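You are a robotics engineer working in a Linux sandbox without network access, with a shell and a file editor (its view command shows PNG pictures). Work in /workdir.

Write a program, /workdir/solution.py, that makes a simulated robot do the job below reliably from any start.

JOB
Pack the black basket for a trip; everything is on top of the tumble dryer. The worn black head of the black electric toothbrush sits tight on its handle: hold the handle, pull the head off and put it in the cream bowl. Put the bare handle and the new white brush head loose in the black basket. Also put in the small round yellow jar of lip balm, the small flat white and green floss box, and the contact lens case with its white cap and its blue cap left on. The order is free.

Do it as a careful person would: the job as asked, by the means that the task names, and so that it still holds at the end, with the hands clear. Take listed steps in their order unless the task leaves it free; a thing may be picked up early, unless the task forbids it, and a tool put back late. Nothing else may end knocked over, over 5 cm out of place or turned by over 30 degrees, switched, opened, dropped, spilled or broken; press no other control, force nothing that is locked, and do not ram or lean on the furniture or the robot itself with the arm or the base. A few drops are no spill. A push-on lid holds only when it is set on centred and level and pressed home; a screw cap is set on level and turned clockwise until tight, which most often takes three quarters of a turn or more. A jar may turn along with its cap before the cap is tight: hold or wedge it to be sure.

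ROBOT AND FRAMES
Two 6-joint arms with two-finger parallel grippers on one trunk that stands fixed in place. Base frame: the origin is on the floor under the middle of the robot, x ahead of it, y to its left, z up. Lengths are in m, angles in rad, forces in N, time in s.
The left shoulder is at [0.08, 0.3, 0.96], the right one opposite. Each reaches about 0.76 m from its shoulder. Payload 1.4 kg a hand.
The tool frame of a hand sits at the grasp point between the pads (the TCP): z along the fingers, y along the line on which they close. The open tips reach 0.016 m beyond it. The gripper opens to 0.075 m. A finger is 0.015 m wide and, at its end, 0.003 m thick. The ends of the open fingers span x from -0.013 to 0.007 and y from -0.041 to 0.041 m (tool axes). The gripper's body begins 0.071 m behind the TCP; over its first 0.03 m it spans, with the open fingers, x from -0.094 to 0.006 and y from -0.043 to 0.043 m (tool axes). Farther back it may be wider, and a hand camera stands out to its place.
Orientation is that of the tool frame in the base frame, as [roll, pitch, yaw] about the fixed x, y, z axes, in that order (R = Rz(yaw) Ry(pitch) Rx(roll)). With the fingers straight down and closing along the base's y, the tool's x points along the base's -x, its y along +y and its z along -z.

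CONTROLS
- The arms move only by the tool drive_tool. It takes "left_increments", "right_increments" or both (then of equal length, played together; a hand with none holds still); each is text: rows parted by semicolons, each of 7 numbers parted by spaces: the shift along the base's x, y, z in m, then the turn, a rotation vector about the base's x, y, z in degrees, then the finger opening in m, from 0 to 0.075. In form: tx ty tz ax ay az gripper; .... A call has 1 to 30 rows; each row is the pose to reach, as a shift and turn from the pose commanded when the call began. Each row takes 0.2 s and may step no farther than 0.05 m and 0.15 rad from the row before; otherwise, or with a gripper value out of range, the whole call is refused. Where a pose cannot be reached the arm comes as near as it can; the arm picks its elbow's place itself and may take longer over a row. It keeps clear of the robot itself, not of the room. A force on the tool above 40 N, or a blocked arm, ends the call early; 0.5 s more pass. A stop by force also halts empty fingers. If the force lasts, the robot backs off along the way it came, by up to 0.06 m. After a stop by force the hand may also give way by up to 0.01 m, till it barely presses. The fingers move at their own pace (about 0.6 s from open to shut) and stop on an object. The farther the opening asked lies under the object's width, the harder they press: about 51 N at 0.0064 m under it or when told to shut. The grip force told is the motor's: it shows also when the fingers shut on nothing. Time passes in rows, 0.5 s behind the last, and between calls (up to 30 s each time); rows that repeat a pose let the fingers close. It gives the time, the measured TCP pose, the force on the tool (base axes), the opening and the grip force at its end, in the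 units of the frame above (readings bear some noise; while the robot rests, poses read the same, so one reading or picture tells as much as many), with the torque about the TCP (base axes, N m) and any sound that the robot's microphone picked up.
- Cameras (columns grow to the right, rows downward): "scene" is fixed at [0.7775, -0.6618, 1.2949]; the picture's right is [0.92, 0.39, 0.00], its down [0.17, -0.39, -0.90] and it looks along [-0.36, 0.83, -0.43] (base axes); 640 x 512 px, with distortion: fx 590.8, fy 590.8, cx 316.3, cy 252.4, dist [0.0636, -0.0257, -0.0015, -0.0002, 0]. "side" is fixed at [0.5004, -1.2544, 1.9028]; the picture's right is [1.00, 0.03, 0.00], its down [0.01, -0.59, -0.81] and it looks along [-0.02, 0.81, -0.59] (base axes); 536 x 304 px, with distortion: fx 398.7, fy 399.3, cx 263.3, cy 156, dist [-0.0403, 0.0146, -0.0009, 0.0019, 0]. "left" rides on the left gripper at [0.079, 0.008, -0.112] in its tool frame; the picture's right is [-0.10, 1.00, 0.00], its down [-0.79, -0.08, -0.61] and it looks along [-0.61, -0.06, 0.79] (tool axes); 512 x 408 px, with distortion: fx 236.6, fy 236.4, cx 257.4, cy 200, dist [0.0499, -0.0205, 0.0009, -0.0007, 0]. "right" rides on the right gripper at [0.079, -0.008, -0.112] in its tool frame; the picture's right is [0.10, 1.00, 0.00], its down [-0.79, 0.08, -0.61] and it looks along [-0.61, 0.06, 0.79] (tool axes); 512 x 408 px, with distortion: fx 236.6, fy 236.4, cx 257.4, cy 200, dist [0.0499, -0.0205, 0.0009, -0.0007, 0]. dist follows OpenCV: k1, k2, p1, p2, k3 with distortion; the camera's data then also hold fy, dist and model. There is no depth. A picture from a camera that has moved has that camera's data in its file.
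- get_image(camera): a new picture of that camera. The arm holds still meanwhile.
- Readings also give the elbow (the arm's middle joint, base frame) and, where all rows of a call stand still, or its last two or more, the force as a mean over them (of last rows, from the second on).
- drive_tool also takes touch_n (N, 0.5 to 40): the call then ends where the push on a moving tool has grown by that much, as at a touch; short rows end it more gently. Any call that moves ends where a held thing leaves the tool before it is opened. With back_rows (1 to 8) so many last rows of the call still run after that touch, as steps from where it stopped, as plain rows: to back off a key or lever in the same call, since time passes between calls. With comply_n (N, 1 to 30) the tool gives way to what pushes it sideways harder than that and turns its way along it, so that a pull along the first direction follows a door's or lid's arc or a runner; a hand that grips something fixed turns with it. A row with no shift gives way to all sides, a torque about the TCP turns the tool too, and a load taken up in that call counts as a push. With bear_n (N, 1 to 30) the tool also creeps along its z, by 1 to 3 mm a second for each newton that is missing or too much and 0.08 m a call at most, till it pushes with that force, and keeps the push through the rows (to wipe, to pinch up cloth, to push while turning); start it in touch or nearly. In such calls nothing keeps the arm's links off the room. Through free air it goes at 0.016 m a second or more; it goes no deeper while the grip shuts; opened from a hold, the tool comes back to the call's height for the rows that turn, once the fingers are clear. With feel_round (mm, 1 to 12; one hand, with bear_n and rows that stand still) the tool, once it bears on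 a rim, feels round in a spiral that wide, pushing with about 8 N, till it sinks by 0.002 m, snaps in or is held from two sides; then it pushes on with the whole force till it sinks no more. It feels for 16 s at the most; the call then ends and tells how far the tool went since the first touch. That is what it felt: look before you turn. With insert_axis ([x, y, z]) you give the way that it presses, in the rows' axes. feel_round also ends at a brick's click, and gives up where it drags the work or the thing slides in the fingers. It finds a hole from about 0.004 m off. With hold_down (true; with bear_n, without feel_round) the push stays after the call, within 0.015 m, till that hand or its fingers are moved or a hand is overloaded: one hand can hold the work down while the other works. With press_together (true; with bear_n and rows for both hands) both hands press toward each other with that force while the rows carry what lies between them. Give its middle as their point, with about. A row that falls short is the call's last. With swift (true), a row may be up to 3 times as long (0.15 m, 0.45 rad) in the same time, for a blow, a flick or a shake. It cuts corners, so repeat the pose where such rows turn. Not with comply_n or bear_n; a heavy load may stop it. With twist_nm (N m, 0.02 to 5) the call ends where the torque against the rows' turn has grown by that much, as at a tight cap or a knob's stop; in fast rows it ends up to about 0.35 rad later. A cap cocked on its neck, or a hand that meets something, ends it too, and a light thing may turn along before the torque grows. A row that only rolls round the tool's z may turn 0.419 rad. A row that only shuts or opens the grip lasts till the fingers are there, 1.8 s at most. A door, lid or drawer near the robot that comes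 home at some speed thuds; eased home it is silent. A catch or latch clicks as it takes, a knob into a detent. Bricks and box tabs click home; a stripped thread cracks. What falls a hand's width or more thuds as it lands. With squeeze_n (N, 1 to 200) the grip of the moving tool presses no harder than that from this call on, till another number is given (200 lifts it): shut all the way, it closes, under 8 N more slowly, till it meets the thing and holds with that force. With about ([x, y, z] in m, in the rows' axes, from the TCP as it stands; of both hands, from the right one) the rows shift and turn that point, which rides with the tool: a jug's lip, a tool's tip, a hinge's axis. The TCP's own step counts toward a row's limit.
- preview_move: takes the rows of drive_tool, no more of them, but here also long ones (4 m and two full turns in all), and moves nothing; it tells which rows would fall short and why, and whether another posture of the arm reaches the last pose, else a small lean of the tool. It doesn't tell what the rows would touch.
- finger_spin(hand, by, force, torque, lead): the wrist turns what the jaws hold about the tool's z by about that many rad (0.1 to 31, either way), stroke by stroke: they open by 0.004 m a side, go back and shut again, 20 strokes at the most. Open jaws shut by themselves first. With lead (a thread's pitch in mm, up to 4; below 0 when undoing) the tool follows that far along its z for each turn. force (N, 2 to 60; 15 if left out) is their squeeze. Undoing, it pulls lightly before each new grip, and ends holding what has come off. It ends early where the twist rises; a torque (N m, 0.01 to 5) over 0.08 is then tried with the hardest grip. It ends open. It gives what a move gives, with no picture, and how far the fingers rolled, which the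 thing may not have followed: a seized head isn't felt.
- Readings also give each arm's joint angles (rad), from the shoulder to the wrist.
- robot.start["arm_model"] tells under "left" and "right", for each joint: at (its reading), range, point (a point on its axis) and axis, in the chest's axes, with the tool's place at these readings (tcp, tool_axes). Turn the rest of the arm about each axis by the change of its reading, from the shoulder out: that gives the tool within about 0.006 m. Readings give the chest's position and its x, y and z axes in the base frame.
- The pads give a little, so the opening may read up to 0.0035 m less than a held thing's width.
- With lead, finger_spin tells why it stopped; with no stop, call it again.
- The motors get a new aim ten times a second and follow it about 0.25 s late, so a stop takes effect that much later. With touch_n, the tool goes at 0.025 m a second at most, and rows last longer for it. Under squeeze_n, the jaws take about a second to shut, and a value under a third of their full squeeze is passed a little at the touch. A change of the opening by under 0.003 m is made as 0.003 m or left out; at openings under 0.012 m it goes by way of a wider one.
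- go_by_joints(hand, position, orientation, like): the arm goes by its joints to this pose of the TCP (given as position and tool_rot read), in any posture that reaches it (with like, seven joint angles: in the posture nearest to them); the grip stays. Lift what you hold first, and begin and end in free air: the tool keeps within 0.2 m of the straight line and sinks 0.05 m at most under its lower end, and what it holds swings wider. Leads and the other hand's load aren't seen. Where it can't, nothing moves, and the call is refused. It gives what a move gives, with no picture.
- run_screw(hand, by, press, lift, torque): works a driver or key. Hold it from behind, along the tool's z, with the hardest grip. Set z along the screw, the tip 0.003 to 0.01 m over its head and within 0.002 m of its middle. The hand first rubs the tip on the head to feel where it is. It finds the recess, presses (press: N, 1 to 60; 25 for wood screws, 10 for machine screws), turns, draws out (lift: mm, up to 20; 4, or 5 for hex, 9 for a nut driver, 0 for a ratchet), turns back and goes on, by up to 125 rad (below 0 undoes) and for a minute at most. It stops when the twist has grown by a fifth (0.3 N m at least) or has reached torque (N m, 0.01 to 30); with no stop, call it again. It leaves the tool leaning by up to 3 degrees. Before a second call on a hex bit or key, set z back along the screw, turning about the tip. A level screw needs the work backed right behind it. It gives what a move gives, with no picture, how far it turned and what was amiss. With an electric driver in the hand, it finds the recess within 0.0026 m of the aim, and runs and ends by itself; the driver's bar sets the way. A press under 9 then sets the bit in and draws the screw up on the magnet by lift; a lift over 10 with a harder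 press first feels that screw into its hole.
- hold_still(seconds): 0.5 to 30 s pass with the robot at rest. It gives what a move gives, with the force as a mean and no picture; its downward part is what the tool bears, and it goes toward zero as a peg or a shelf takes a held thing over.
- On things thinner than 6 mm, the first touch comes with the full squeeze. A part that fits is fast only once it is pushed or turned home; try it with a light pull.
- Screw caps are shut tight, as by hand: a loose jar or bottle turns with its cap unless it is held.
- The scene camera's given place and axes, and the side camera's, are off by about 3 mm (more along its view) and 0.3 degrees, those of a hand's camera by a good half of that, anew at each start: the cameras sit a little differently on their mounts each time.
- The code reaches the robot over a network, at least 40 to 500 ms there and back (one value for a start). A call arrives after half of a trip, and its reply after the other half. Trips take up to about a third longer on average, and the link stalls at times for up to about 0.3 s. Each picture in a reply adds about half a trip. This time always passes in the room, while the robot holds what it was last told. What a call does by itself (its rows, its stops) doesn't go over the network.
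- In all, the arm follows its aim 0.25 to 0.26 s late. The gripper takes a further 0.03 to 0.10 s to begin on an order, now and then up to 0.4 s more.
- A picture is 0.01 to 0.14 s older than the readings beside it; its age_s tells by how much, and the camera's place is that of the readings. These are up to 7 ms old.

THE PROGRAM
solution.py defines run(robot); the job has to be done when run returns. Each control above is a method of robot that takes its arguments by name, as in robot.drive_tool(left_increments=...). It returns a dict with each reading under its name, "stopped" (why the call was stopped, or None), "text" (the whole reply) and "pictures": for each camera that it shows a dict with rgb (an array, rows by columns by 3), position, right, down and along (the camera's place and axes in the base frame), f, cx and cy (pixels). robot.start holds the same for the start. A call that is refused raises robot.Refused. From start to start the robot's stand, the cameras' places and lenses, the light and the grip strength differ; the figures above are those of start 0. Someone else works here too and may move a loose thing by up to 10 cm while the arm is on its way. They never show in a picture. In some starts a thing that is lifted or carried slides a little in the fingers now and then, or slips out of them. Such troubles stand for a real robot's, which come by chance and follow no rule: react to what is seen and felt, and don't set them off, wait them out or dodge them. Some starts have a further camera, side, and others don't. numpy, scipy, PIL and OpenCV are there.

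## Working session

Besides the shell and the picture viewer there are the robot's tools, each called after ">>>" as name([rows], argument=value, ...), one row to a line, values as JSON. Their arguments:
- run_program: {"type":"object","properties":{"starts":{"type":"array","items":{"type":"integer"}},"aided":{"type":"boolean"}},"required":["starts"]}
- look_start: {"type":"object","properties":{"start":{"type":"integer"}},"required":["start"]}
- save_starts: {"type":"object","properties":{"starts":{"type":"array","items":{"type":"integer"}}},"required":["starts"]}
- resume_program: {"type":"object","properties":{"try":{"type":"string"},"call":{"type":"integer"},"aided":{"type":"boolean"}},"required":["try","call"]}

Start 0 reads:
time: 0.0
left_position: [0.3966, 0.3008, 0.8856]
left_tool_rot: [-3.135, 0.0, -3.141]
left_contact_force: [0.0, 0.4, 0.1]
left_ft_torque: [0.0, 0.0, 0.01]
left_finger_gap: 0.0749
left_finger_force: 0.0
left_joint angles: [-0.005, 0.466, 0.0, 1.627, 1.051, 1.564, -0.005]
left_elbow: [0.1979, 0.301, 1.196]
right_position: [0.3976, -0.2974, 0.8847]
right_tool_rot: [3.135, 0.004, -3.131]
right_contact_force: [0.8, 0.6, -0.3]
right_ft_torque: [0.01, 0.02, 0.01]
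right_finger_gap: 0.0749
right_finger_force: 0.0
right_joint angles: [0.005, 0.466, 0.0, 1.628, 1.044, 1.564, -0.005]
right_elbow: [0.1991, -0.299, 1.1959]
chest position: [-0.0, 0.0, 0.9599]
chest axes: [[1.0, 0.0, 0.0], [0.0, 1.0, 0.0], [0.0, 0.0, 1.0]]
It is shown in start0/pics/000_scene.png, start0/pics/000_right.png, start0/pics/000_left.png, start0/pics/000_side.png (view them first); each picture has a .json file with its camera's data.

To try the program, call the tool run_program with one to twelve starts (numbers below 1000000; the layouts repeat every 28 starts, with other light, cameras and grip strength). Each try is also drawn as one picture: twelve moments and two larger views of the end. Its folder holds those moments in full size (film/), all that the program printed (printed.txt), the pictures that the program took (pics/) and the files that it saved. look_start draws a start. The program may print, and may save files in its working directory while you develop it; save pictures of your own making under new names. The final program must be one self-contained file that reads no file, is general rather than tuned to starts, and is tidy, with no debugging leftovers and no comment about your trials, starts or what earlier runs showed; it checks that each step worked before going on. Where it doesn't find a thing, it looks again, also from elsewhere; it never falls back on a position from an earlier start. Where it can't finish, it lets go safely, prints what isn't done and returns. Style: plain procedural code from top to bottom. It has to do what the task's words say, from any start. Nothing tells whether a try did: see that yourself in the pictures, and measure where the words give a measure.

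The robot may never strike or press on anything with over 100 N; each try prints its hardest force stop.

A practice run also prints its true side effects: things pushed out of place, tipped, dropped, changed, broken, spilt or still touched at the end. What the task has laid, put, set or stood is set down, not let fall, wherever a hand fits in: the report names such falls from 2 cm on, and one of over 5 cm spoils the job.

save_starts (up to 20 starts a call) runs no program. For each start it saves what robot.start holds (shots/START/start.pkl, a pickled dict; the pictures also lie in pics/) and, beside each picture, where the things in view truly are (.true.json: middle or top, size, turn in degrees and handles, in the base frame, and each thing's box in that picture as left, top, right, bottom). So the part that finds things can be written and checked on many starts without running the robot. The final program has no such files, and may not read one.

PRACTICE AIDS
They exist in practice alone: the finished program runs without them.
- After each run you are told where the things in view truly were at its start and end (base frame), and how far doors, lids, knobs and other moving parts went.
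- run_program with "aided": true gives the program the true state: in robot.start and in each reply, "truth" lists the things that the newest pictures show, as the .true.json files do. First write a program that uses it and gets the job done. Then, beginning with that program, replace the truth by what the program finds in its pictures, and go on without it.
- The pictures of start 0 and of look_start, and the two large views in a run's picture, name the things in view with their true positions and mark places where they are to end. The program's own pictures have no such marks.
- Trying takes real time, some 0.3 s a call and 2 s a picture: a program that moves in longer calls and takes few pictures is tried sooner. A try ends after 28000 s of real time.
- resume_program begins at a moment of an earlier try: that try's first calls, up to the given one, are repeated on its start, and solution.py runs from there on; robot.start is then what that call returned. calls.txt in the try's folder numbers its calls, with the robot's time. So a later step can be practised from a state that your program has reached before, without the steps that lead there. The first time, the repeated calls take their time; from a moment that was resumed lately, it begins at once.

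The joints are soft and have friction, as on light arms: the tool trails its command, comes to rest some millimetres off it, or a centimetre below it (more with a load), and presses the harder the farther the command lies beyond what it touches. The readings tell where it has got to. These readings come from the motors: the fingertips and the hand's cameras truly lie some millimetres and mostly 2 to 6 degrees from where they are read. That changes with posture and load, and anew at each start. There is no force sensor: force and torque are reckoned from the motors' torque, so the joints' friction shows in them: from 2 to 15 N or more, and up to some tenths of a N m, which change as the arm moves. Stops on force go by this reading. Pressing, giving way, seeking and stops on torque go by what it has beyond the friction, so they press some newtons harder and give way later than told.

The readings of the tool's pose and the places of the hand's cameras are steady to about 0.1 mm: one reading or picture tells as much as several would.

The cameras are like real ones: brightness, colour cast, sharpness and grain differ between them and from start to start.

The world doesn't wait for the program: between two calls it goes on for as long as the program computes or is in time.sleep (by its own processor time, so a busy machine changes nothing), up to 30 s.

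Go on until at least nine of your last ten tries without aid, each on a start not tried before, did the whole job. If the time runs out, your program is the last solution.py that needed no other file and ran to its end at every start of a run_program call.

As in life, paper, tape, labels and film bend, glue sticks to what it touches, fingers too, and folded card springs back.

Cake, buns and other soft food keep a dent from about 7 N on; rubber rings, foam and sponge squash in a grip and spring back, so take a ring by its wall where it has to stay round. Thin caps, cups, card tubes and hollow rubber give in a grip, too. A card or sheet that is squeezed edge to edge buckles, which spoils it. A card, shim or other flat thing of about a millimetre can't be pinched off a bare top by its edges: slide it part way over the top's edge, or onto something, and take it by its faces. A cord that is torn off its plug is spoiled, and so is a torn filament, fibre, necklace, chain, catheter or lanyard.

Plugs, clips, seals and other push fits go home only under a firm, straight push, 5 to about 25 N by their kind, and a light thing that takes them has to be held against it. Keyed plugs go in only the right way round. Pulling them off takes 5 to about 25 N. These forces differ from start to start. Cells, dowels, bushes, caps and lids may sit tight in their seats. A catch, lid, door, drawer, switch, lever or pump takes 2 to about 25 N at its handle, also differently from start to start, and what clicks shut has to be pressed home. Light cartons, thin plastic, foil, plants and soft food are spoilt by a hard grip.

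```bash
cd /workdir; ls -laR . | head -50; for f in start0/pics/*.json; do echo $f; cat $f; echo; done; nproc; free -g; python3 -c "import numpy, scipy, cv2, PIL; print(numpy.__version__, scipy.__version__, cv2.__version__, PIL.__version__)"; pip list 2>/dev/null
```

```text
.:
total 16
drwxr-xr-x  4 agent agent 4096 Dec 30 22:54 .
drwxr-xr-x 22 root  root  4096 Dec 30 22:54 ..
drwxr-xr-x  2 agent agent 4096 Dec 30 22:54 pics
drwxr-xr-x  3 agent agent 4096 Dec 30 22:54 start0

./pics:
total 8
drwxr-xr-x 2 agent agent 4096 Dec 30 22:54 .
drwxr-xr-x 4 agent agent 4096 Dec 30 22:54 ..

./start0:
total 12
drwxr-xr-x 3 agent agent 4096 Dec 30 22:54 .
drwxr-xr-x 4 agent agent 4096 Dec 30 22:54 ..
drwxr-xr-x 2 agent agent 4096 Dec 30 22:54 pics

./start0/pics:
total 1184
drwxr-xr-x 2 agent agent   4096 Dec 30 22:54 .
drwxr-xr-x 3 agent agent   4096 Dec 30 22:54 ..
-rw-r--r-- 1 agent agent    278 Jan  1  1970 000_left.json
-rw-r--r-- 1 agent agent 308090 Jan  1  1970 000_left.png
-rw-r--r-- 1 agent agent    277 Jan  1  1970 000_right.json
-rw-r--r-- 1 agent agent 276216 Jan  1  1970 000_right.png
-rw-r--r-- 1 agent agent    278 Jan  1  1970 000_scene.json
-rw-r--r-- 1 agent agent 371479 Jan  1  1970 000_scene.png
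-rw-r--r-- 1 agent agent    277 Jan  1  1970 000_side.json
-rw-r--r-- 1 agent agent 223776 Jan  1  1970 000_side.png
start0/pics/000_left.json
{"position": [0.3179, 0.3104, 0.9975], "right": [0.0964, 0.9953, -0.0066], "down": [0.787, -0.0722, 0.6127], "along": [0.6093, -0.0643, -0.7903], "f": 236.6, "cx": 257.4, "cy": 200.0, "fy": 236.4, "dist": [0.0499, -0.0205, 0.0009, -0.0007, 0], "model": "radial", "age_s": 0.048}
start0/pics/000_right.json
{"position": [0.3181, -0.3067, 0.9967], "right": [-0.1086, 0.9941, 0.0062], "down": [0.7839, 0.0818, 0.6154], "along": [0.6112, 0.0717, -0.7882], "f": 236.6, "cx": 257.4, "cy": 200.0, "fy": 236.4, "dist": [0.0499, -0.0205, 0.0009, -0.0007, 0], "model": "radial", "age_s": 0.02}
start0/pics/000_scene.json
{"position": [0.7775, -0.6618, 1.2949], "right": [0.9188, 0.3946, 0.0], "down": [0.1696, -0.3949, -0.9029], "along": [-0.3563, 0.8297, -0.4298], "f": 590.8, "cx": 316.3, "cy": 252.4, "fy": 590.8, "dist": [0.0636, -0.0257, -0.0015, -0.0002, 0], "model": "radial", "age_s": 0.071}
start0/pics/000_side.json
{"position": [0.5004, -1.2544, 1.9028], "right": [0.9997, 0.0251, 0.0], "down": [0.0147, -0.5863, -0.8099], "along": [-0.0203, 0.8097, -0.5865], "f": 398.7, "cx": 263.3, "cy": 156.0, "fy": 399.3, "dist": [-0.0403, 0.0146, -0.0009, 0.0019, 0], "model": "radial", "age_s": 0.051}
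2
               total        used        free      shared  buff/cache   available
Mem:               3           0           3           0           0           3
Swap:              0           0           0
2.3.5 1.16.1 4.12.0 12.3.0
```

View /workdir/start0/pics/000_scene.png

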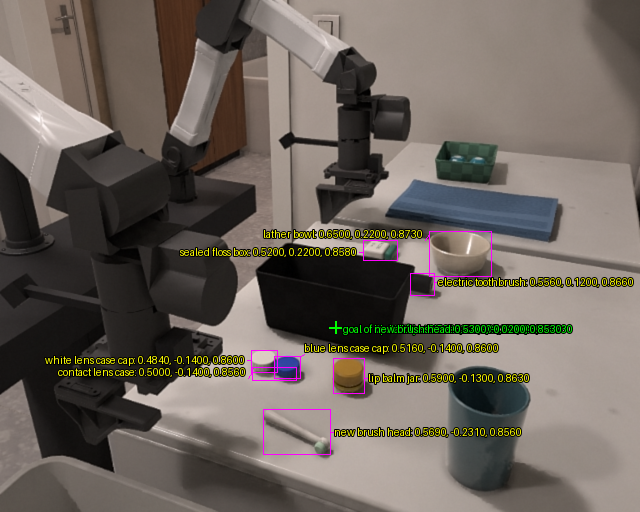

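View /workdir/start0/pics/000_right.png

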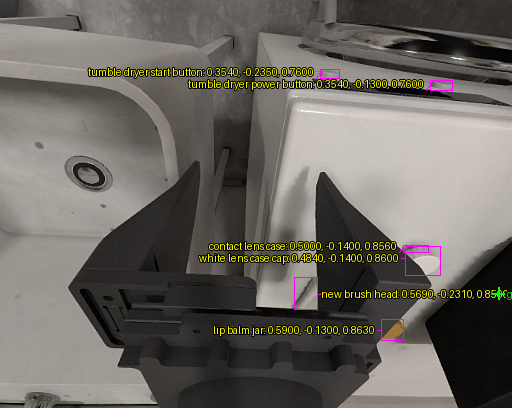

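View /workdir/start0/pics/000_left.png

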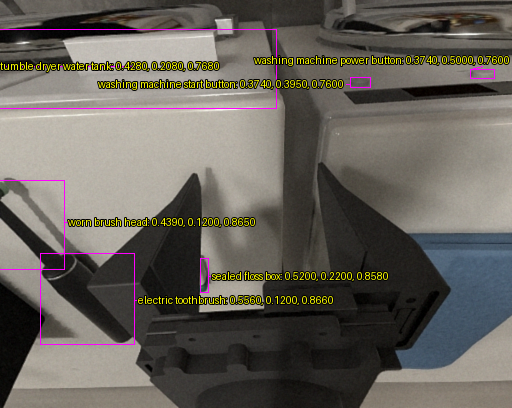

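View /workdir/start0/pics/000_side.png

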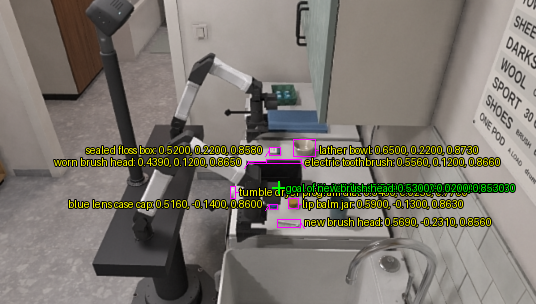

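>>> save_starts(starts=[0,1,2,3,4,5,6,7,8,9,10,11,12,13,14,15,16,17,18,19])

```text
shots/0: start.pkl, pics/000_scene.true.json, pics/000_right.true.json, pics/000_left.true.json, pics/000_side.true.json
shots/1: start.pkl, pics/000_scene.true.json, pics/000_right.true.json, pics/000_left.true.json, pics/000_side.true.json
shots/2: start.pkl, pics/000_scene.true.json, pics/000_right.true.json, pics/000_left.true.json, pics/000_side.true.json
shots/3: start.pkl, pics/000_scene.true.json, pics/000_right.true.json, pics/000_left.true.json, pics/000_side.true.json
shots/4: start.pkl, pics/000_scene.true.json, pics/000_right.true.json, pics/000_left.true.json, pics/000_side.true.json
shots/5: start.pkl, pics/000_scene.true.json, pics/000_right.true.json, pics/000_left.true.json, pics/000_side.true.json
shots/6: start.pkl, pics/000_scene.true.json, pics/000_right.true.json, pics/000_left.true.json, pics/000_side.true.json
shots/7: start.pkl, pics/000_scene.true.json, pics/000_right.true.json, pics/000_left.true.json, pics/000_side.true.json
shots/8: start.pkl, pics/000_scene.true.json, pics/000_right.true.json, pics/000_left.true.json, pics/000_side.true.json
shots/9: start.pkl, pics/000_scene.true.json, pics/000_right.true.json, pics/000_left.true.json, pics/000_side.true.json
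shots/10: start.pkl, pics/000_scene.true.json, pics/000_right.true.json, pics/000_left.true.json, pics/000_side.true.json
shots/11: start.pkl, pics/000_scene.true.json, pics/000_right.true.json, pics/000_left.true.json, pics/000_side.true.json
shots/12: start.pkl, pics/000_scene.true.json, pics/000_right.true.json, pics/000_left.true.json, pics/000_side.true.json
shots/13: start.pkl, pics/000_scene.true.json, pics/000_right.true.json, pics/000_left.true.json, pics/000_side.true.json
shots/14: start.pkl, pics/000_scene.true.json, pics/000_right.true.json, pics/000_left.true.json, pics/000_side.true.json
shots/15: start.pkl, pics/000_scene.true.json, pics/000_right.true.json, pics/000_left.true.json, pics/000_side.true.json
shots/16: start.pkl, pics/000_scene.true.json, pics/000_right.true.json, pics/000_left.true.json, pics/000_side.true.json
shots/17: start.pkl, pics/000_scene.true.json, pics/000_right.true.json, pics/000_left.true.json, pics/000_side.true.json
shots/18: start.pkl, pics/000_scene.true.json, pics/000_right.true.json, pics/000_left.true.json, pics/000_side.true.json
shots/19: start.pkl, pics/000_scene.true.json, pics/000_right.true.json, pics/000_left.true.json, pics/000_side.true.json
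```

>>> save_starts(starts=[20,21,22,23,24,25,26,27,28,29,30,31,32,33,34,35,36,37,38,39])

```text
shots/20: start.pkl, pics/000_scene.true.json, pics/000_right.true.json, pics/000_left.true.json, pics/000_side.true.json
shots/21: start.pkl, pics/000_scene.true.json, pics/000_right.true.json, pics/000_left.true.json, pics/000_side.true.json
shots/22: start.pkl, pics/000_scene.true.json, pics/000_right.true.json, pics/000_left.true.json, pics/000_side.true.json
shots/23: start.pkl, pics/000_scene.true.json, pics/000_right.true.json, pics/000_left.true.json, pics/000_side.true.json
shots/24: start.pkl, pics/000_scene.true.json, pics/000_right.true.json, pics/000_left.true.json, pics/000_side.true.json
shots/25: start.pkl, pics/000_scene.true.json, pics/000_right.true.json, pics/000_left.true.json, pics/000_side.true.json
shots/26: start.pkl, pics/000_scene.true.json, pics/000_right.true.json, pics/000_left.true.json, pics/000_side.true.json
shots/27: start.pkl, pics/000_scene.true.json, pics/000_right.true.json, pics/000_left.true.json, pics/000_side.true.json
shots/28: start.pkl, pics/000_scene.true.json, pics/000_right.true.json, pics/000_left.true.json, pics/000_side.true.json
shots/29: start.pkl, pics/000_scene.true.json, pics/000_right.true.json, pics/000_left.true.json, pics/000_side.true.json
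shots/30: start.pkl, pics/000_scene.true.json, pics/000_right.true.json, pics/000_left.true.json, pics/000_side.true.json
shots/31: start.pkl, pics/000_scene.true.json, pics/000_right.true.json, pics/000_left.true.json, pics/000_side.true.json
shots/32: start.pkl, pics/000_scene.true.json, pics/000_right.true.json, pics/000_left.true.json, pics/000_side.true.json
shots/33: start.pkl, pics/000_scene.true.json, pics/000_right.true.json, pics/000_left.true.json, pics/000_side.true.json
shots/34: start.pkl, pics/000_scene.true.json, pics/000_right.true.json, pics/000_left.true.json, pics/000_side.true.json
shots/35: start.pkl, pics/000_scene.true.json, pics/000_right.true.json, pics/000_left.true.json, pics/000_side.true.json
shots/36: start.pkl, pics/000_scene.true.json, pics/000_right.true.json, pics/000_left.true.json, pics/000_side.true.json
shots/37: start.pkl, pics/000_scene.true.json, pics/000_right.true.json, pics/000_left.true.json, pics/000_side.true.json
shots/38: start.pkl, pics/000_scene.true.json, pics/000_right.true.json, pics/000_left.true.json, pics/000_side.true.json
shots/39: start.pkl, pics/000_scene.true.json, pics/000_right.true.json, pics/000_left.true.json, pics/000_side.true.json
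```

```bash
cd /workdir; ls shots/0 shots/0/pics; cat shots/0/pics/000_scene.true.json; echo; cat shots/0/pics/000_left.true.json; echo; python3 -c "
import pickle
s=pickle.load(open('shots/0/start.pkl','rb'))
for k,v in s.items():
    if k!='pictures': print(k,':',v)
for k,v in s['pictures'].items(): print(k,{a:(b if a!='rgb' else b.shape) for a,b in v.items()})
"
```

```text
shots/0:
pics
start.pkl

shots/0/pics:
000_left.json
000_left.png
000_left.true.json
000_right.json
000_right.png
000_right.true.json
000_scene.json
000_scene.png
000_scene.true.json
000_side.json
000_side.png
000_side.true.json
{"time_s": 0.0, "things": [{"name": "electric toothbrush", "centre": [0.556, 0.12, 0.866], "size": [0.028, 0.028, 0.15], "yaw": -90.0, "tilt": 89, "foot_top_z": [0.85, 0.881], "box": [410, 273, 434, 295]}, {"name": "black brush basket", "top": [0.53, -0.02, 0.853], "size": [0.164, 0.074], "yaw": 0.0}, {"name": "lip balm jar", "centre": [0.59, -0.13, 0.863], "size": [0.036, 0.036, 0.026], "yaw": -90.0, "tilt": 0, "foot_top_z": [0.85, 0.876], "box": [333, 358, 364, 393]}, {"name": "sealed floss box", "centre": [0.52, 0.22, 0.858], "size": [0.042, 0.05, 0.016], "yaw": -90.0, "tilt": 0, "foot_top_z": [0.85, 0.866], "box": [363, 240, 397, 260]}, {"name": "contact lens case", "centre": [0.5, -0.14, 0.856], "size": [0.056, 0.024, 0.012], "yaw": 0.0, "tilt": 0, "foot_top_z": [0.85, 0.862], "box": [252, 367, 296, 380]}, {"name": "new brush head", "centre": [0.569, -0.231, 0.856], "size": [0.013, 0.017, 0.082], "yaw": 0.0, "tilt": 90, "foot_top_z": [0.85, 0.863], "box": [263, 409, 330, 454]}, {"name": "tumble dryer start button", "centre": [0.354, -0.235, 0.76], "handles": [[0.352, -0.235, 0.76]], "moves": "slides", "axis": [1.0, 0.0, 0.0], "now": -0.0, "shut_open": [0.0, 0.002]},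 {"name": "tumble dryer water tank", "centre": [0.428, 0.208, 0.768], "handles": [[0.332, 0.21, 0.751]], "moves": "slides", "axis": [-1.0, 0.0, 0.0], "now": 0.0, "shut_open": [0.0, 0.2]}, {"name": "washing machine start button", "centre": [0.374, 0.395, 0.76], "handles": [[0.372, 0.395, 0.76]], "moves": "slides", "axis": [1.0, 0.0, 0.0], "now": -0.0, "shut_open": [0.0, 0.002]}, {"name": "white lens case cap", "centre": [0.484, -0.14, 0.86], "size": [0.03, 0.03, 0.011], "yaw": 0.0, "tilt": 0, "foot_top_z": [0.855, 0.866], "box": [251, 350, 277, 372]}, {"name": "worn brush head", "centre": [0.439, 0.12, 0.865], "size": [0.013, 0.017, 0.082], "yaw": -90.0, "tilt": 89, "foot_top_z": [0.856, 0.875]}, {"name": "blue lens case cap", "centre": [0.516, -0.14, 0.86], "size": [0.03, 0.03, 0.011], "yaw": 0.0, "tilt": 0, "foot_top_z": [0.855, 0.866], "box": [274, 356, 300, 378]}, {"name": "tumble dryer power button", "centre": [0.354, -0.13, 0.76], "handles": [[0.352, -0.13, 0.76]], "moves": "slides", "axis": [1.0, 0.0, 0.0], "now": -0.0, "shut_open": [0.0, 0.002]}, {"name": "washing machine power button", "centre": [0.374, 0.5, 0.76], "handles": [[0.372, 0.5, 0.76]], "moves": "slides", "axis": [1.0, 0.0, 0.0], "now": -0.0, "shut_open": [0.0, 0.002]}, {"name": "lather bowl", "centre": [0.65, 0.22, 0.873], "size": [0.096, 0.091, 0.046], "yaw": -90.0, "tilt": 0, "foot_top_z": [0.85, 0.896], "box": [429, 231, 491, 276]}, {"name": "tumble dryer program dial", "centre": [0.346, 0.025, 0.776], "handles": [[0.344, 0.025, 0.776]], "moves": "turns", "axis": [1.0, 0.0, 0.0], "pivot": [0.356, 0.025, 0.776], "now": 0.0, "shut_open": [0.0, 315.0]}]}
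{"time_s": 0.0, "things": [{"name": "electric toothbrush", "centre": [0.556, 0.12, 0.866], "size": [0.028, 0.028, 0.15], "yaw": -90.0, "tilt": 89, "foot_top_z": [0.85, 0.881], "box": [40, 253, 134, 344]}, {"name": "black brush basket", "top": [0.53, -0.02, 0.853], "size": [0.164, 0.074], "yaw": 0.0}, {"name": "lip balm jar", "centre": [0.59, -0.13, 0.863], "size": [0.036, 0.036, 0.026], "yaw": -90.0, "tilt": 0, "foot_top_z": [0.85, 0.876]}, {"name": "sealed floss box", "centre": [0.52, 0.22, 0.858], "size": [0.042, 0.05, 0.016], "yaw": -90.0, "tilt": 0, "foot_top_z": [0.85, 0.866], "box": [200, 258, 208, 292]}, {"name": "contact lens case", "centre": [0.5, -0.14, 0.856], "size": [0.056, 0.024, 0.012], "yaw": 0.0, "tilt": 0, "foot_top_z": [0.85, 0.862]}, {"name": "new brush head", "centre": [0.569, -0.231, 0.856], "size": [0.013, 0.017, 0.082], "yaw": 0.0, "tilt": 90, "foot_top_z": [0.85, 0.863]}, {"name": "tumble dryer start button", "centre": [0.354, -0.235, 0.76], "handles": [[0.352, -0.235, 0.76]], "moves": "slides", "axis": [1.0, 0.0, 0.0], "now": -0.0, "shut_open": [0.0, 0.002]}, {"name": "tumble dryer water tank", "centre": [0.428, 0.208, 0.768], "handles": [[0.332, 0.21, 0.751]], "moves": "slides", "axis": [-1.0, 0.0, 0.0], "now": 0.0, "shut_open": [0.0, 0.2], "box": [-7, 29, 276, 108]}, {"name": "washing machine start button", "centre": [0.374, 0.395, 0.76], "handles": [[0.372, 0.395, 0.76]], "moves": "slides", "axis": [1.0, 0.0, 0.0], "now": -0.0, "shut_open": [0.0, 0.002], "box": [350, 77, 370, 87]}, {"name": "white lens case cap", "centre": [0.484, -0.14, 0.86], "size": [0.03, 0.03, 0.011], "yaw": 0.0, "tilt": 0, "foot_top_z": [0.855, 0.866]}, {"name": "worn brush head", "centre": [0.439, 0.12, 0.865], "size": [0.013, 0.017, 0.082], "yaw": -90.0, "tilt": 89, "foot_top_z":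 [0.856, 0.875], "box": [-7, 180, 64, 269]}, {"name": "blue lens case cap", "centre": [0.516, -0.14, 0.86], "size": [0.03, 0.03, 0.011], "yaw": 0.0, "tilt": 0, "foot_top_z": [0.855, 0.866]}, {"name": "tumble dryer power button", "centre": [0.354, -0.13, 0.76], "handles": [[0.352, -0.13, 0.76]], "moves": "slides", "axis": [1.0, 0.0, 0.0], "now": -0.0, "shut_open": [0.0, 0.002]}, {"name": "washing machine power button", "centre": [0.374, 0.5, 0.76], "handles": [[0.372, 0.5, 0.76]], "moves": "slides", "axis": [1.0, 0.0, 0.0], "now": -0.0, "shut_open": [0.0, 0.002], "box": [470, 69, 494, 78]}, {"name": "lather bowl", "centre": [0.65, 0.22, 0.873], "size": [0.096, 0.091, 0.046], "yaw": -90.0, "tilt": 0, "foot_top_z": [0.85, 0.896]}, {"name": "tumble dryer program dial", "centre": [0.346, 0.025, 0.776], "handles": [[0.344, 0.025, 0.776]], "moves": "turns", "axis": [1.0, 0.0, 0.0], "pivot": [0.356, 0.025, 0.776], "now": 0.0, "shut_open": [0.0, 315.0]}]}
stopped : None
text : time: 0.0
left_position: [0.3966, 0.3008, 0.8856]
left_tool_rot: [-3.135, 0.0, -3.141]
left_contact_force: [0.0, 0.4, 0.1]
left_ft_torque: [0.0, 0.0, 0.01]
left_finger_gap: 0.0749
left_finger_force: 0.0
left_joint angles: [-0.005, 0.466, 0.0, 1.627, 1.051, 1.564, -0.005]
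left_elbow: [0.1979, 0.301, 1.196]
right_position: [0.3976, -0.2974, 0.8847]
right_tool_rot: [3.135, 0.004, -3.131]
right_contact_force: [0.8, 0.6, -0.3]
right_ft_torque: [0.01, 0.02, 0.01]
right_finger_gap: 0.0749
right_finger_force: 0.0
right_joint angles: [0.005, 0.466, 0.0, 1.628, 1.044, 1.564, -0.005]
right_elbow: [0.1991, -0.299, 1.1959]
chest position: [-0.0, 0.0, 0.9599]
chest axes: [[1.0, 0.0, 0.0], [0.0, 1.0, 0.0], [0.0, 0.0, 1.0]]
time : 0.0
left_position : [0.3966, 0.3008, 0.8856]
left_tool_rot : [-3.135, 0.0, -3.141]
left_contact_force : [0.0, 0.4, 0.1]
left_ft_torque : [0.0, 0.0, 0.01]
left_finger_gap : 0.0749
left_finger_force : 0.0
left_joint angles : [-0.005, 0.466, 0.0, 1.627, 1.051, 1.564, -0.005]
left_elbow : [0.1979, 0.301, 1.196]
right_position : [0.3976, -0.2974, 0.8847]
right_tool_rot : [3.135, 0.004, -3.131]
right_contact_force : [0.8, 0.6, -0.3]
right_ft_torque : [0.01, 0.02, 0.01]
right_finger_gap : 0.0749
right_finger_force : 0.0
right_joint angles : [0.005, 0.466, 0.0, 1.628, 1.044, 1.564, -0.005]
right_elbow : [0.1991, -0.299, 1.1959]
chest position : [-0.0, 0.0, 0.9599]
chest axes : [[1.0, 0.0, 0.0], [0.0, 1.0, 0.0], [0.0, 0.0, 1.0]]
arm_model : {'left': {'at': [-0.00506, 0.46548, 0.0, 1.62665, 1.05016, 1.56399, -0.00524], 'range': [[-2.58309, 3.01942], [-1.53589, 2.05949], [0.0, 0.0], [0.03491, 3.05433], [-1.53589, 1.53589], [0.03491, 3.10669], [-2.05949, 2.05949]], 'point': [[0.06, 0.3, -0.0409], [0.08, 0.3001, 0.0], [0.08, 0.3001, 0.0], [0.1985, 0.3007, 0.2359], [0.4408, 0.3019, 0.1659], [0.4803, 0.3021, 0.0919], [0.4407, 0.3017, 0.0566]], 'axis': [[0.0, 0.0, -1.0], [-0.0051, 1.0, 0.0], [0.0, 0.0, 0.0], [-0.0051, 1.0, 0.0], [-0.0051, 1.0, 0.0], [1.0, 0.0051, -0.0007], [0.0007, 0.0069, 1.0]], 'slides': [False, False, False, False, False,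 False, False], 'tcp': [0.3967, 0.3008, -0.0744], 'tool_axes': [[-1.0, 0.0001, 0.0007], [0.0001, 1.0, -0.0069], [-0.0007, -0.0069, -1.0]]}, 'right': {'at': [0.00541, 0.466, 0.0, 1.62857, 1.04406, 1.56416, -0.00489], 'range': [[-2.58309, 3.01942], [-1.53589, 2.05949], [0.0, 0.0], [0.03491, 3.05433], [-1.53589, 1.53589], [0.03491, 3.10669], [-2.05949, 2.05949]], 'point': [[0.06, -0.3, -0.0409], [0.08, -0.2999, 0.0], [0.08, -0.2999, 0.0], [0.1986, -0.2992, 0.2358], [0.4408, -0.2979, 0.1653], [0.4805, -0.2977, 0.0914], [0.4411, -0.2977, 0.056]], 'axis': [[0.0, 0.0, 1.0], [-0.0054, 1.0, 0.0], [0.0, 0.0, 0.0], [-0.0054, 1.0, 0.0], [-0.0054, 1.0, 0.0], [-1.0, -0.0054, -0.003], [0.003, 0.0067, -1.0]], 'slides': [False, False, False, False, False, False, False], 'tcp': [0.3975, -0.2973, -0.0752], 'tool_axes': [[-0.9999, -0.0102, -0.0031], [-0.0102, 0.9999, 0.0067], [0.003, 0.0067, -1.0]]}}
scene {'position': array([ 0.7775, -0.6618,  1.2949]), 'right': array([0.9188, 0.3946, 0.    ]), 'down': array([ 0.1696, -0.3949, -0.9029]), 'along': array([-0.3563,  0.8297, -0.4298]), 'f': 590.8, 'cx': 316.3, 'cy': 252.4, 'fy': 590.8, 'dist': array([ 0.0636, -0.0257, -0.0015, -0.0002,  0.    ]), 'model': 'radial', 'age_s': 0.071, 'rgb': (512, 640, 3)}
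right {'position': array([ 0.3181, -0.3067,  0.9967]), 'right': array([-0.1086,  0.9941,  0.0062]), 'down': array([0.7839, 0.0818, 0.6154]), 'along': array([ 0.6112,  0.0717, -0.7882]), 'f': 236.6, 'cx': 257.4, 'cy': 200.0, 'fy': 236.4, 'dist': array([ 0.0499, -0.0205,  0.0009, -0.0007,  0.    ]), 'model': 'radial', 'age_s': 0.02, 'rgb': (408, 512, 3)}
left {'position': array([0.3179, 0.3104, 0.9975]), 'right': array([ 0.0964,  0.9953, -0.0066]), 'down': array([ 0.787 , -0.0722,  0.6127]), 'along': array([ 0.6093, -0.0643, -0.7903]), 'f': 236.6, 'cx': 257.4, 'cy': 200.0, 'fy': 236.4, 'dist': array([ 0.0499, -0.0205,  0.0009, -0.0007,  0.    ]), 'model': 'radial', 'age_s': 0.048, 'rgb': (408, 512, 3)}
side {'position': array([ 0.5004, -1.2544,  1.9028]), 'right': array([0.9997, 0.0251, 0.    ]), 'down': array([ 0.0147, -0.5863, -0.8099]), 'along': array([-0.0203,  0.8097, -0.5865]), 'f': 398.7, 'cx': 263.3, 'cy': 156.0, 'fy': 399.3, 'dist': array([-0.0403,  0.0146, -0.0009,  0.0019,  0.    ]), 'model': 'radial', 'age_s': 0.051, 'rgb': (304, 536, 3)}
```

```bash
cd /workdir; mkdir -p dev; cat > dev/tab.py <<'E'
import json,pickle,numpy as np
names=['black brush basket','electric toothbrush','worn brush head','lip balm jar','sealed floss box','contact lens case','white lens case cap','new brush head','lather bowl']
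for s in range(40):
    t={x['name']:x for x in json.load(open(f'shots/{s}/pics/000_scene.true.json'))['things']}
    st=pickle.load(open(f'shots/{s}/start.pkl','rb'))
    print(s,list(st['pictures']),st['pictures']['scene']['position'],st['pictures']['scene']['f'],st['pictures']['scene']['rgb'].shape,st['pictures']['left']['rgb'].shape,st['left_position'],st['chest position'])
    for n in names:
        if n in t:
            x=t[n]; print('    ',n,x.get('centre',x.get('top')),x['size'],x['yaw'],x.get('tilt'),'' if 'box' in x else 'nobox')
        else: print('    MISSING',n)
E
python3 dev/tab.py | head -150
```

```text
0 ['scene', 'right', 'left', 'side'] [ 0.7775 -0.6618  1.2949] 590.8 (512, 640, 3) (408, 512, 3) [0.3966, 0.3008, 0.8856] [-0.0, 0.0, 0.9599]
     black brush basket [0.53, -0.02, 0.853] [0.164, 0.074] 0.0 None nobox
     electric toothbrush [0.556, 0.12, 0.866] [0.028, 0.028, 0.15] -90.0 89 
     worn brush head [0.439, 0.12, 0.865] [0.013, 0.017, 0.082] -90.0 89 nobox
     lip balm jar [0.59, -0.13, 0.863] [0.036, 0.036, 0.026] -90.0 0 
     sealed floss box [0.52, 0.22, 0.858] [0.042, 0.05, 0.016] -90.0 0 
     contact lens case [0.5, -0.14, 0.856] [0.056, 0.024, 0.012] 0.0 0 
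     white lens case cap [0.484, -0.14, 0.86] [0.03, 0.03, 0.011] 0.0 0 
     new brush head [0.569, -0.231, 0.856] [0.013, 0.017, 0.082] 0.0 90 
     lather bowl [0.65, 0.22, 0.873] [0.096, 0.091, 0.046] -90.0 0 
1 ['scene', 'right', 'left', 'side'] [ 0.2772 -0.3108  2.1619] 684.1 (512, 640, 3) (408, 512, 3) [0.3959, 0.3027, 0.8896] [0.0001, -0.0, 0.9601]
     black brush basket [0.48, 0.08, 0.895] [0.19, 0.1, 0.09] 0.0 0 
     electric toothbrush [0.506, 0.22, 0.866] [0.028, 0.028, 0.15] -90.0 89 
     worn brush head [0.389, 0.22, 0.865] [0.013, 0.017, 0.082] -90.0 89 
     lip balm jar [0.54, -0.03, 0.863] [0.036, 0.036, 0.026] -90.0 0 
     sealed floss box [0.47, 0.32, 0.858] [0.042, 0.05, 0.016] -90.0 0 nobox
    MISSING contact lens case
     white lens case cap [0.434, -0.04, 0.86] [0.03, 0.03, 0.011] 0.0 0 
     new brush head [0.519, -0.131, 0.856] [0.013, 0.017, 0.082] 0.0 90 
     lather bowl [0.6, 0.32, 0.873] [0.096, 0.091, 0.046] -90.0 0 
2 ['scene', 'right', 'left', 'side'] [ 0.3897 -0.1639  1.8295] 585.6 (512, 640, 3) (408, 512, 3) [0.3975, 0.2976, 0.885] [0.0002, 0.0001, 0.9602]
     black brush basket [0.48, 0.03, 0.895] [0.19, 0.1, 0.09] 0.0 0 
     electric toothbrush [0.506, 0.17, 0.866] [0.028, 0.028, 0.15] -90.0 89 
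     worn brush head [0.389, 0.17, 0.865] [0.013, 0.017, 0.082] -90.0 89 
     lip balm jar [0.54, -0.08, 0.863] [0.036, 0.036, 0.026] -90.0 0 
     sealed floss box [0.47, 0.27, 0.858] [0.042, 0.05, 0.016] -90.0 0 
     contact lens case [0.45, -0.09, 0.856] [0.056, 0.024, 0.012] 0.0 0 
     white lens case cap [0.434, -0.09, 0.86] [0.03, 0.03, 0.011] 0.0 0 
     new brush head [0.519, -0.181, 0.856] [0.013, 0.017, 0.082] 0.0 90 
     lather bowl [0.6, 0.27, 0.873] [0.096, 0.091, 0.046] -90.0 0 
3 ['scene', 'right', 'left', 'side'] [ 0.7657 -0.6801  1.2743] 603.5 (512, 640, 3) (408, 512, 3) [0.3978, 0.3019, 0.8855] [-0.0001, 0.0, 0.9599]
     black brush basket [0.53, -0.02, 0.853] [0.164, 0.074] 0.0 None nobox
     electric toothbrush [0.556, 0.12, 0.866] [0.028, 0.028, 0.15] -90.0 89 
     worn brush head [0.439, 0.12, 0.865] [0.013, 0.017, 0.082] -90.0 89 nobox
     lip balm jar [0.59, -0.13, 0.863] [0.036, 0.036, 0.026] -90.0 0 
     sealed floss box [0.52, 0.22, 0.858] [0.042, 0.05, 0.016] -90.0 0 
     contact lens case [0.5, -0.14, 0.856] [0.056, 0.024, 0.012] 0.0 0 
     white lens case cap [0.484, -0.14, 0.86] [0.03, 0.03, 0.011] 0.0 0 
     new brush head [0.569, -0.231, 0.856] [0.013, 0.017, 0.082] 0.0 90 
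     lather bowl [0.65, 0.22, 0.873] [0.096, 0.091, 0.046] -90.0 0 
4 ['scene', 'right', 'left', 'side'] [-0.7971  0.8452  1.6492] 684.1 (512, 640, 3) (408, 512, 3) [0.3968, 0.3012, 0.886] [-0.0, 0.0, 0.9598]
     black brush basket [0.48, 0.08, 0.895] [0.19, 0.1, 0.09] 0.0 0 
     electric toothbrush [0.506, 0.22, 0.866] [0.028, 0.028, 0.15] -90.0 89 
     worn brush head [0.389, 0.22, 0.865] [0.013, 0.017, 0.082] -90.0 89 
     lip balm jar [0.54, -0.03, 0.863] [0.036, 0.036, 0.026] -90.0 0 nobox
     sealed floss box [0.47, 0.32, 0.858] [0.042, 0.05, 0.016] -90.0 0 
    MISSING contact lens case
     white lens case cap [0.434, -0.04, 0.86] [0.03, 0.03, 0.011] 0.0 0 
     new brush head [0.519, -0.131, 0.856] [0.013, 0.017, 0.082] 0.0 90 
     lather bowl [0.6, 0.32, 0.873] [0.096, 0.091, 0.046] -90.0 0 
5 ['scene', 'right', 'left', 'side'] [ 0.6806 -0.7043  1.339 ] 656.3 (512, 640, 3) (408, 512, 3) [0.397, 0.3005, 0.886] [0.0001, 0.0002, 0.9599]
     black brush basket [0.48, 0.03, 0.895] [0.19, 0.1, 0.09] 0.0 0 
     electric toothbrush [0.506, 0.17, 0.866] [0.028, 0.028, 0.15] -90.0 89 
     worn brush head [0.389, 0.17, 0.865] [0.013, 0.017, 0.082] -90.0 89 nobox
     lip balm jar [0.54, -0.08, 0.863] [0.036, 0.036, 0.026] -90.0 0 
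     sealed floss box [0.47, 0.27, 0.858] [0.042, 0.05, 0.016] -90.0 0 
     contact lens case [0.45, -0.09, 0.856] [0.056, 0.024, 0.012] 0.0 0 
     white lens case cap [0.434, -0.09, 0.86] [0.03, 0.03, 0.011] 0.0 0 nobox
     new brush head [0.519, -0.181, 0.856] [0.013, 0.017, 0.082] 0.0 90 
     lather bowl [0.6, 0.27, 0.873] [0.096, 0.091, 0.046] -90.0 0 
6 ['scene', 'right', 'left', 'side'] [ 0.8177 -0.6271  1.3398] 584.4 (512, 640, 3) (408, 512, 3) [0.3972, 0.2979, 0.8864] [0.0001, 0.0003, 0.9601]
     black brush basket [0.53, -0.02, 0.895] [0.19, 0.1, 0.09] 0.0 0 
     electric toothbrush [0.556, 0.12, 0.866] [0.028, 0.028, 0.15] -90.0 89 
     worn brush head [0.439, 0.12, 0.865] [0.013, 0.017, 0.082] -90.0 89 nobox
     lip balm jar [0.59, -0.13, 0.863] [0.036, 0.036, 0.026] -90.0 0 
     sealed floss box [0.52, 0.22, 0.858] [0.042, 0.05, 0.016] -90.0 0 
     contact lens case [0.5, -0.14, 0.856] [0.056, 0.024, 0.012] 0.0 0 
     white lens case cap [0.484, -0.14, 0.86] [0.03, 0.03, 0.011] 0.0 0 
     new brush head [0.569, -0.231, 0.856] [0.013, 0.017, 0.082] 0.0 90 
     lather bowl [0.65, 0.22, 0.873] [0.096, 0.091, 0.046] -90.0 0 
7 ['scene', 'right', 'left', 'side'] [ 0.7448 -0.6921  1.3207] 684.1 (512, 640, 3) (408, 512, 3) [0.3961, 0.2996, 0.888] [0.0001, 0.0, 0.9599]
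     black brush basket [0.48, 0.08, 0.895] [0.19, 0.1, 0.09] 0.0 0 
     electric toothbrush [0.506, 0.22, 0.866] [0.028, 0.028, 0.15] -90.0 89 
     worn brush head [0.389, 0.22, 0.865] [0.013, 0.017, 0.082] -90.0 89 nobox
     lip balm jar [0.54, -0.03, 0.863] [0.036, 0.036, 0.026] -90.0 0 
     sealed floss box [0.47, 0.32, 0.858] [0.042, 0.05, 0.016] -90.0 0 
     contact lens case [0.45, -0.04, 0.856] [0.056, 0.024, 0.012] 0.0 0 
     white lens case cap [0.434, -0.04, 0.86] [0.03, 0.03, 0.011] 0.0 0 
     new brush head [0.519, -0.131, 0.856] [0.013, 0.017, 0.082] 0.0 90 
     lather bowl [0.6, 0.32, 0.873] [0.096, 0.091, 0.046] -90.0 0 
8 ['scene', 'right', 'left', 'side'] [ 0.7476 -0.6908  1.3058] 684.1 (512, 640, 3) (408, 512, 3) [0.3976, 0.3028, 0.8851] [0.0, -0.0001, 0.9599]
     black brush basket [0.48, 0.03, 0.895] [0.19, 0.1, 0.09] 0.0 0 
     electric toothbrush [0.506, 0.17, 0.866] [0.028, 0.028, 0.15] -90.0 89 
     worn brush head [0.389, 0.17, 0.865] [0.013, 0.017, 0.082] -90.0 89 nobox
     lip balm jar [0.54, -0.08, 0.863] [0.036, 0.036, 0.026] -90.0 0 
     sealed floss box [0.47, 0.27, 0.858] [0.042, 0.05, 0.016] -90.0 0 
     contact lens case [0.45, -0.09, 0.856] [0.056, 0.024, 0.012] 0.0 0 
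     white lens case cap [0.434, -0.09, 0.86] [0.03, 0.03, 0.011] 0.0 0 
     new brush head [0.519, -0.181, 0.856] [0.013, 0.017, 0.082] 0.0 90 
     lather bowl [0.6, 0.27, 0.873] [0.096, 0.091, 0.046] -90.0 0 
9 ['scene', 'right', 'left', 'side'] [ 0.2794 -0.1256  1.7791] 504.7 (512, 640, 3) (408, 512, 3) [0.3962, 0.2974, 0.8857] [0.0001, 0.0, 0.9601]
     black brush basket [0.53, -0.02, 0.853] [0.164, 0.074] 0.0 None nobox
     electric toothbrush [0.556, 0.12, 0.866] [0.028, 0.028, 0.15] -90.0 89 
     worn brush head [0.439, 0.12, 0.865] [0.013, 0.017, 0.082] -90.0 89 
     lip balm jar [0.59, -0.13, 0.863] [0.036, 0.036, 0.026] -90.0 0 
     sealed floss box [0.52, 0.22, 0.858] [0.042, 0.05, 0.016] -90.0 0 
     contact lens case [0.5, -0.14, 0.856] [0.056, 0.024, 0.012] 0.0 0 nobox
     white lens case cap [0.484, -0.14, 0.86] [0.03, 0.03, 0.011] 0.0 0 
     new brush head [0.569, -0.231, 0.856] [0.013, 0.017, 0.082] 0.0 90 
     lather bowl [0.65, 0.22, 0.873] [0.096, 0.091, 0.046] -90.0 0 
10 ['scene', 'right', 'left', 'side'] [-0.2689  0.4825  1.2028] 679.8 (512, 640, 3) (408, 512, 3) [0.3985, 0.3021, 0.8863] [-0.0001, -0.0001, 0.96]
     black brush basket [0.48, 0.08, 0.895] [0.19, 0.1, 0.09] 0.0 0 
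     electric toothbrush [0.506, 0.22, 0.866] [0.028, 0.028, 0.15] -90.0 89 
     worn brush head [0.389, 0.22, 0.865] [0.013, 0.017, 0.082] -90.0 89 
     lip balm jar [0.54, -0.03, 0.863] [0.036, 0.036, 0.026] -90.0 0 nobox
     sealed floss box [0.47, 0.32, 0.858] [0.042, 0.05, 0.016] -90.0 0 
     contact lens case [0.45, -0.04, 0.856] [0.056, 0.024, 0.012] 0.0 0 
     white lens case cap [0.434, -0.04, 0.86] [0.03, 0.03, 0.011] 0.0 0 
     new brush head [0.519, -0.131, 0.856] [0.013, 0.017, 0.082] 0.0 90 
     lather bowl [0.6, 0.32, 0.873] [0.096, 0.091, 0.046] -90.0 0 
11 ['scene', 'right', 'left', 'side'] [ 0.697  -0.711   1.3151] 668.4 (512, 640, 3) (408, 512, 3) [0.3974, 0.2997, 0.8854] [-0.0, 0.0002, 0.96]
     black brush basket [0.48, 0.03, 0.895] [0.19, 0.1, 0.09] 0.0 0 
     electric toothbrush [0.506, 0.17, 0.866] [0.028, 0.028, 0.15] -90.0 89 
     worn brush head [0.389, 0.17, 0.865] [0.013, 0.017, 0.082] -90.0 89 nobox
     lip balm jar [0.54, -0.08, 0.863] [0.036, 0.036, 0.026] -90.0 0 
     sealed floss box [0.47, 0.27, 0.858] [0.042, 0.05, 0.016] -90.0 0 
     contact lens case [0.45, -0.09, 0.856] [0.056, 0.024, 0.012] 0.0 0 
     white lens case cap [0.434, -0.09, 0.86] [0.03, 0.03, 0.011] 0.0 0 
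     new brush head [0.519, -0.181, 0.856] [0.013, 0.017, 0.082] 0.0 90 
     lather bowl [0.6, 0.27, 0.873] [0.096, 0.091, 0.046] -90.0 0 
12 ['scene', 'right', 'left', 'side'] [0.1409 0.0046 1.7425] 684.1 (512, 640, 3) (408, 512, 3) [0.3971, 0.298, 0.8865] [-0.0, 0.0002, 0.9598]
     black brush basket [0.53, -0.02, 0.853] [0.164, 0.074] 0.0 None nobox
     electric toothbrush [0.556, 0.12, 0.866] [0.028, 0.028, 0.15] -90.0 89 
     worn brush head [0.439, 0.12, 0.865] [0.013, 0.017, 0.082] -90.0 89 
     lip balm jar [0.59, -0.13, 0.863] [0.036, 0.036, 0.026] -90.0 0 
     sealed floss box [0.52, 0.22, 0.858] [0.042, 0.05, 0.016] -90.0 0 
     contact lens case [0.5, -0.14, 0.856] [0.056, 0.024, 0.012] 0.0 0 nobox
     white lens case cap [0.484, -0.14, 0.86] [0.03, 0.03, 0.011] 0.0 0 
     new brush head [0.569, -0.231, 0.856] [0.013, 0.017, 0.082] 0.0 90 
     lather bowl [0.65, 0.22, 0.873] [0.096, 0.091, 0.046] -90.0 0 
13 ['scene', 'right', 'left', 'side'] [-0.5009  0.6464  1.4666] 684.1 (512, 640, 3) (408, 512, 3) [0.3948, 0.3018, 0.8846] [0.0001, 0.0001, 0.9602]
     black brush basket [0.48, 0.08, 0.895] [0.19, 0.1, 0.09] 0.0 0 
     electric toothbrush [0.506, 0.22, 0.866] [0.028, 0.028, 0.15] -90.0 89 
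     worn brush head [0.389, 0.22, 0.865] [0.013, 0.017, 0.082] -90.0 89 
     lip balm jar [0.54, -0.03, 0.863] [0.036, 0.036, 0.026] -90.0 0 nobox
     sealed floss box [0.47, 0.32, 0.858] [0.042, 0.05, 0.016] -90.0 0 
     contact lens case [0.45, -0.04, 0.856] [0.056, 0.024, 0.012] 0.0 0 
     white lens case cap [0.434, -0.04, 0.86] [0.03, 0.03, 0.011] 0.0 0 
     new brush head [0.519, -0.131, 0.856] [0.013, 0.017, 0.082] 0.0 90 
     lather bowl [0.6, 0.32, 0.873] [0.096, 0.091, 0.046] -90.0 0 
14 ['scene', 'right', 'left', 'side'] [ 0.7775 -0.6666  1.3292] 659.2 (512, 640, 3) (408, 512, 3) [0.3978, 0.2996, 0.8858] [-0.0, 0.0, 0.9599]
     black brush basket [0.48, 0.03, 0.895] [0.19, 0.1, 0.09] 0.0 0 
     electric toothbrush [0.506, 0.17, 0.866] [0.028, 0.028, 0.15] -90.0 89 
     worn brush head [0.389, 0.17, 0.865] [0.013, 0.017, 0.082] -90.0 89 nobox
     lip balm jar [0.54, -0.08, 0.863] [0.036, 0.036, 0.026] -90.0 0 
     sealed floss box [0.47, 0.27, 0.858] [0.042, 0.05, 0.016] -90.0 0 
     contact lens case [0.45, -0.09, 0.856] [0.056, 0.024, 0.012] 0.0 0 
     white lens case cap [0.434, -0.09, 0.86] [0.03, 0.03, 0.011] 0.0 0 
     new brush head [0.519, -0.181, 0.856] [0.013, 0.017, 0.082] 0.0 90 
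     lather bowl [0.6, 0.27, 0.873] [0.096, 0.091, 0.046] -90.0 0 Traceback (most recent call last):
  File "/workdir/dev/tab.py", line 9, in <module>
    x=t[n]; print('    ',n,x.get('centre',x.get('top')),x['size'],x['yaw'],x.get('tilt'),'' if 'box' in x else 'nobox')
            ~~~~~^^^^^^^^^^^^^^^^^^^^^^^^^^^^^^^^^^^^^^^^^^^^^^^^^^^^^^^^^^^^^^^^^^^^^^^^^^^^^^^^^^^^^^^^^^^^^^^^^^^^^^
BrokenPipeError: [Errno 32] Broken pipe
```

```bash
cd /workdir; cat > dev/mont.py <<'E'
import pickle,numpy as np,cv2,sys
def mont(ims,cols,out,scale=1):
    ims=[cv2.resize(i,None,fx=scale,fy=scale,interpolation=cv2.INTER_AREA) if scale!=1 else i for i in ims]
    H=max(i.shape[0] for i in ims);W=max(i.shape[1] for i in ims)
    rows=(len(ims)+cols-1)//cols
    M=np.zeros((rows*H,cols*W,3),np.uint8)
    for k,i in enumerate(ims): M[k//cols*H:k//cols*H+i.shape[0],k%cols*W:k%cols*W+i.shape[1]]=i
    cv2.imwrite(out,M[...,::-1])
if __name__=='__main__':
    for b in range(0,36,9):
        ims=[]
        for s in range(b,b+9):
            im=pickle.load(open(f'shots/{s}/start.pkl','rb'))['pictures']['scene']['rgb'].copy()
            cv2.putText(im,str(s),(5,25),0,0.9,(255,255,0),2);ims.append(im)
        mont(ims,3,f'dev/m{b}.png')
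E
python3 dev/mont.py
```

```text
(no output)
```

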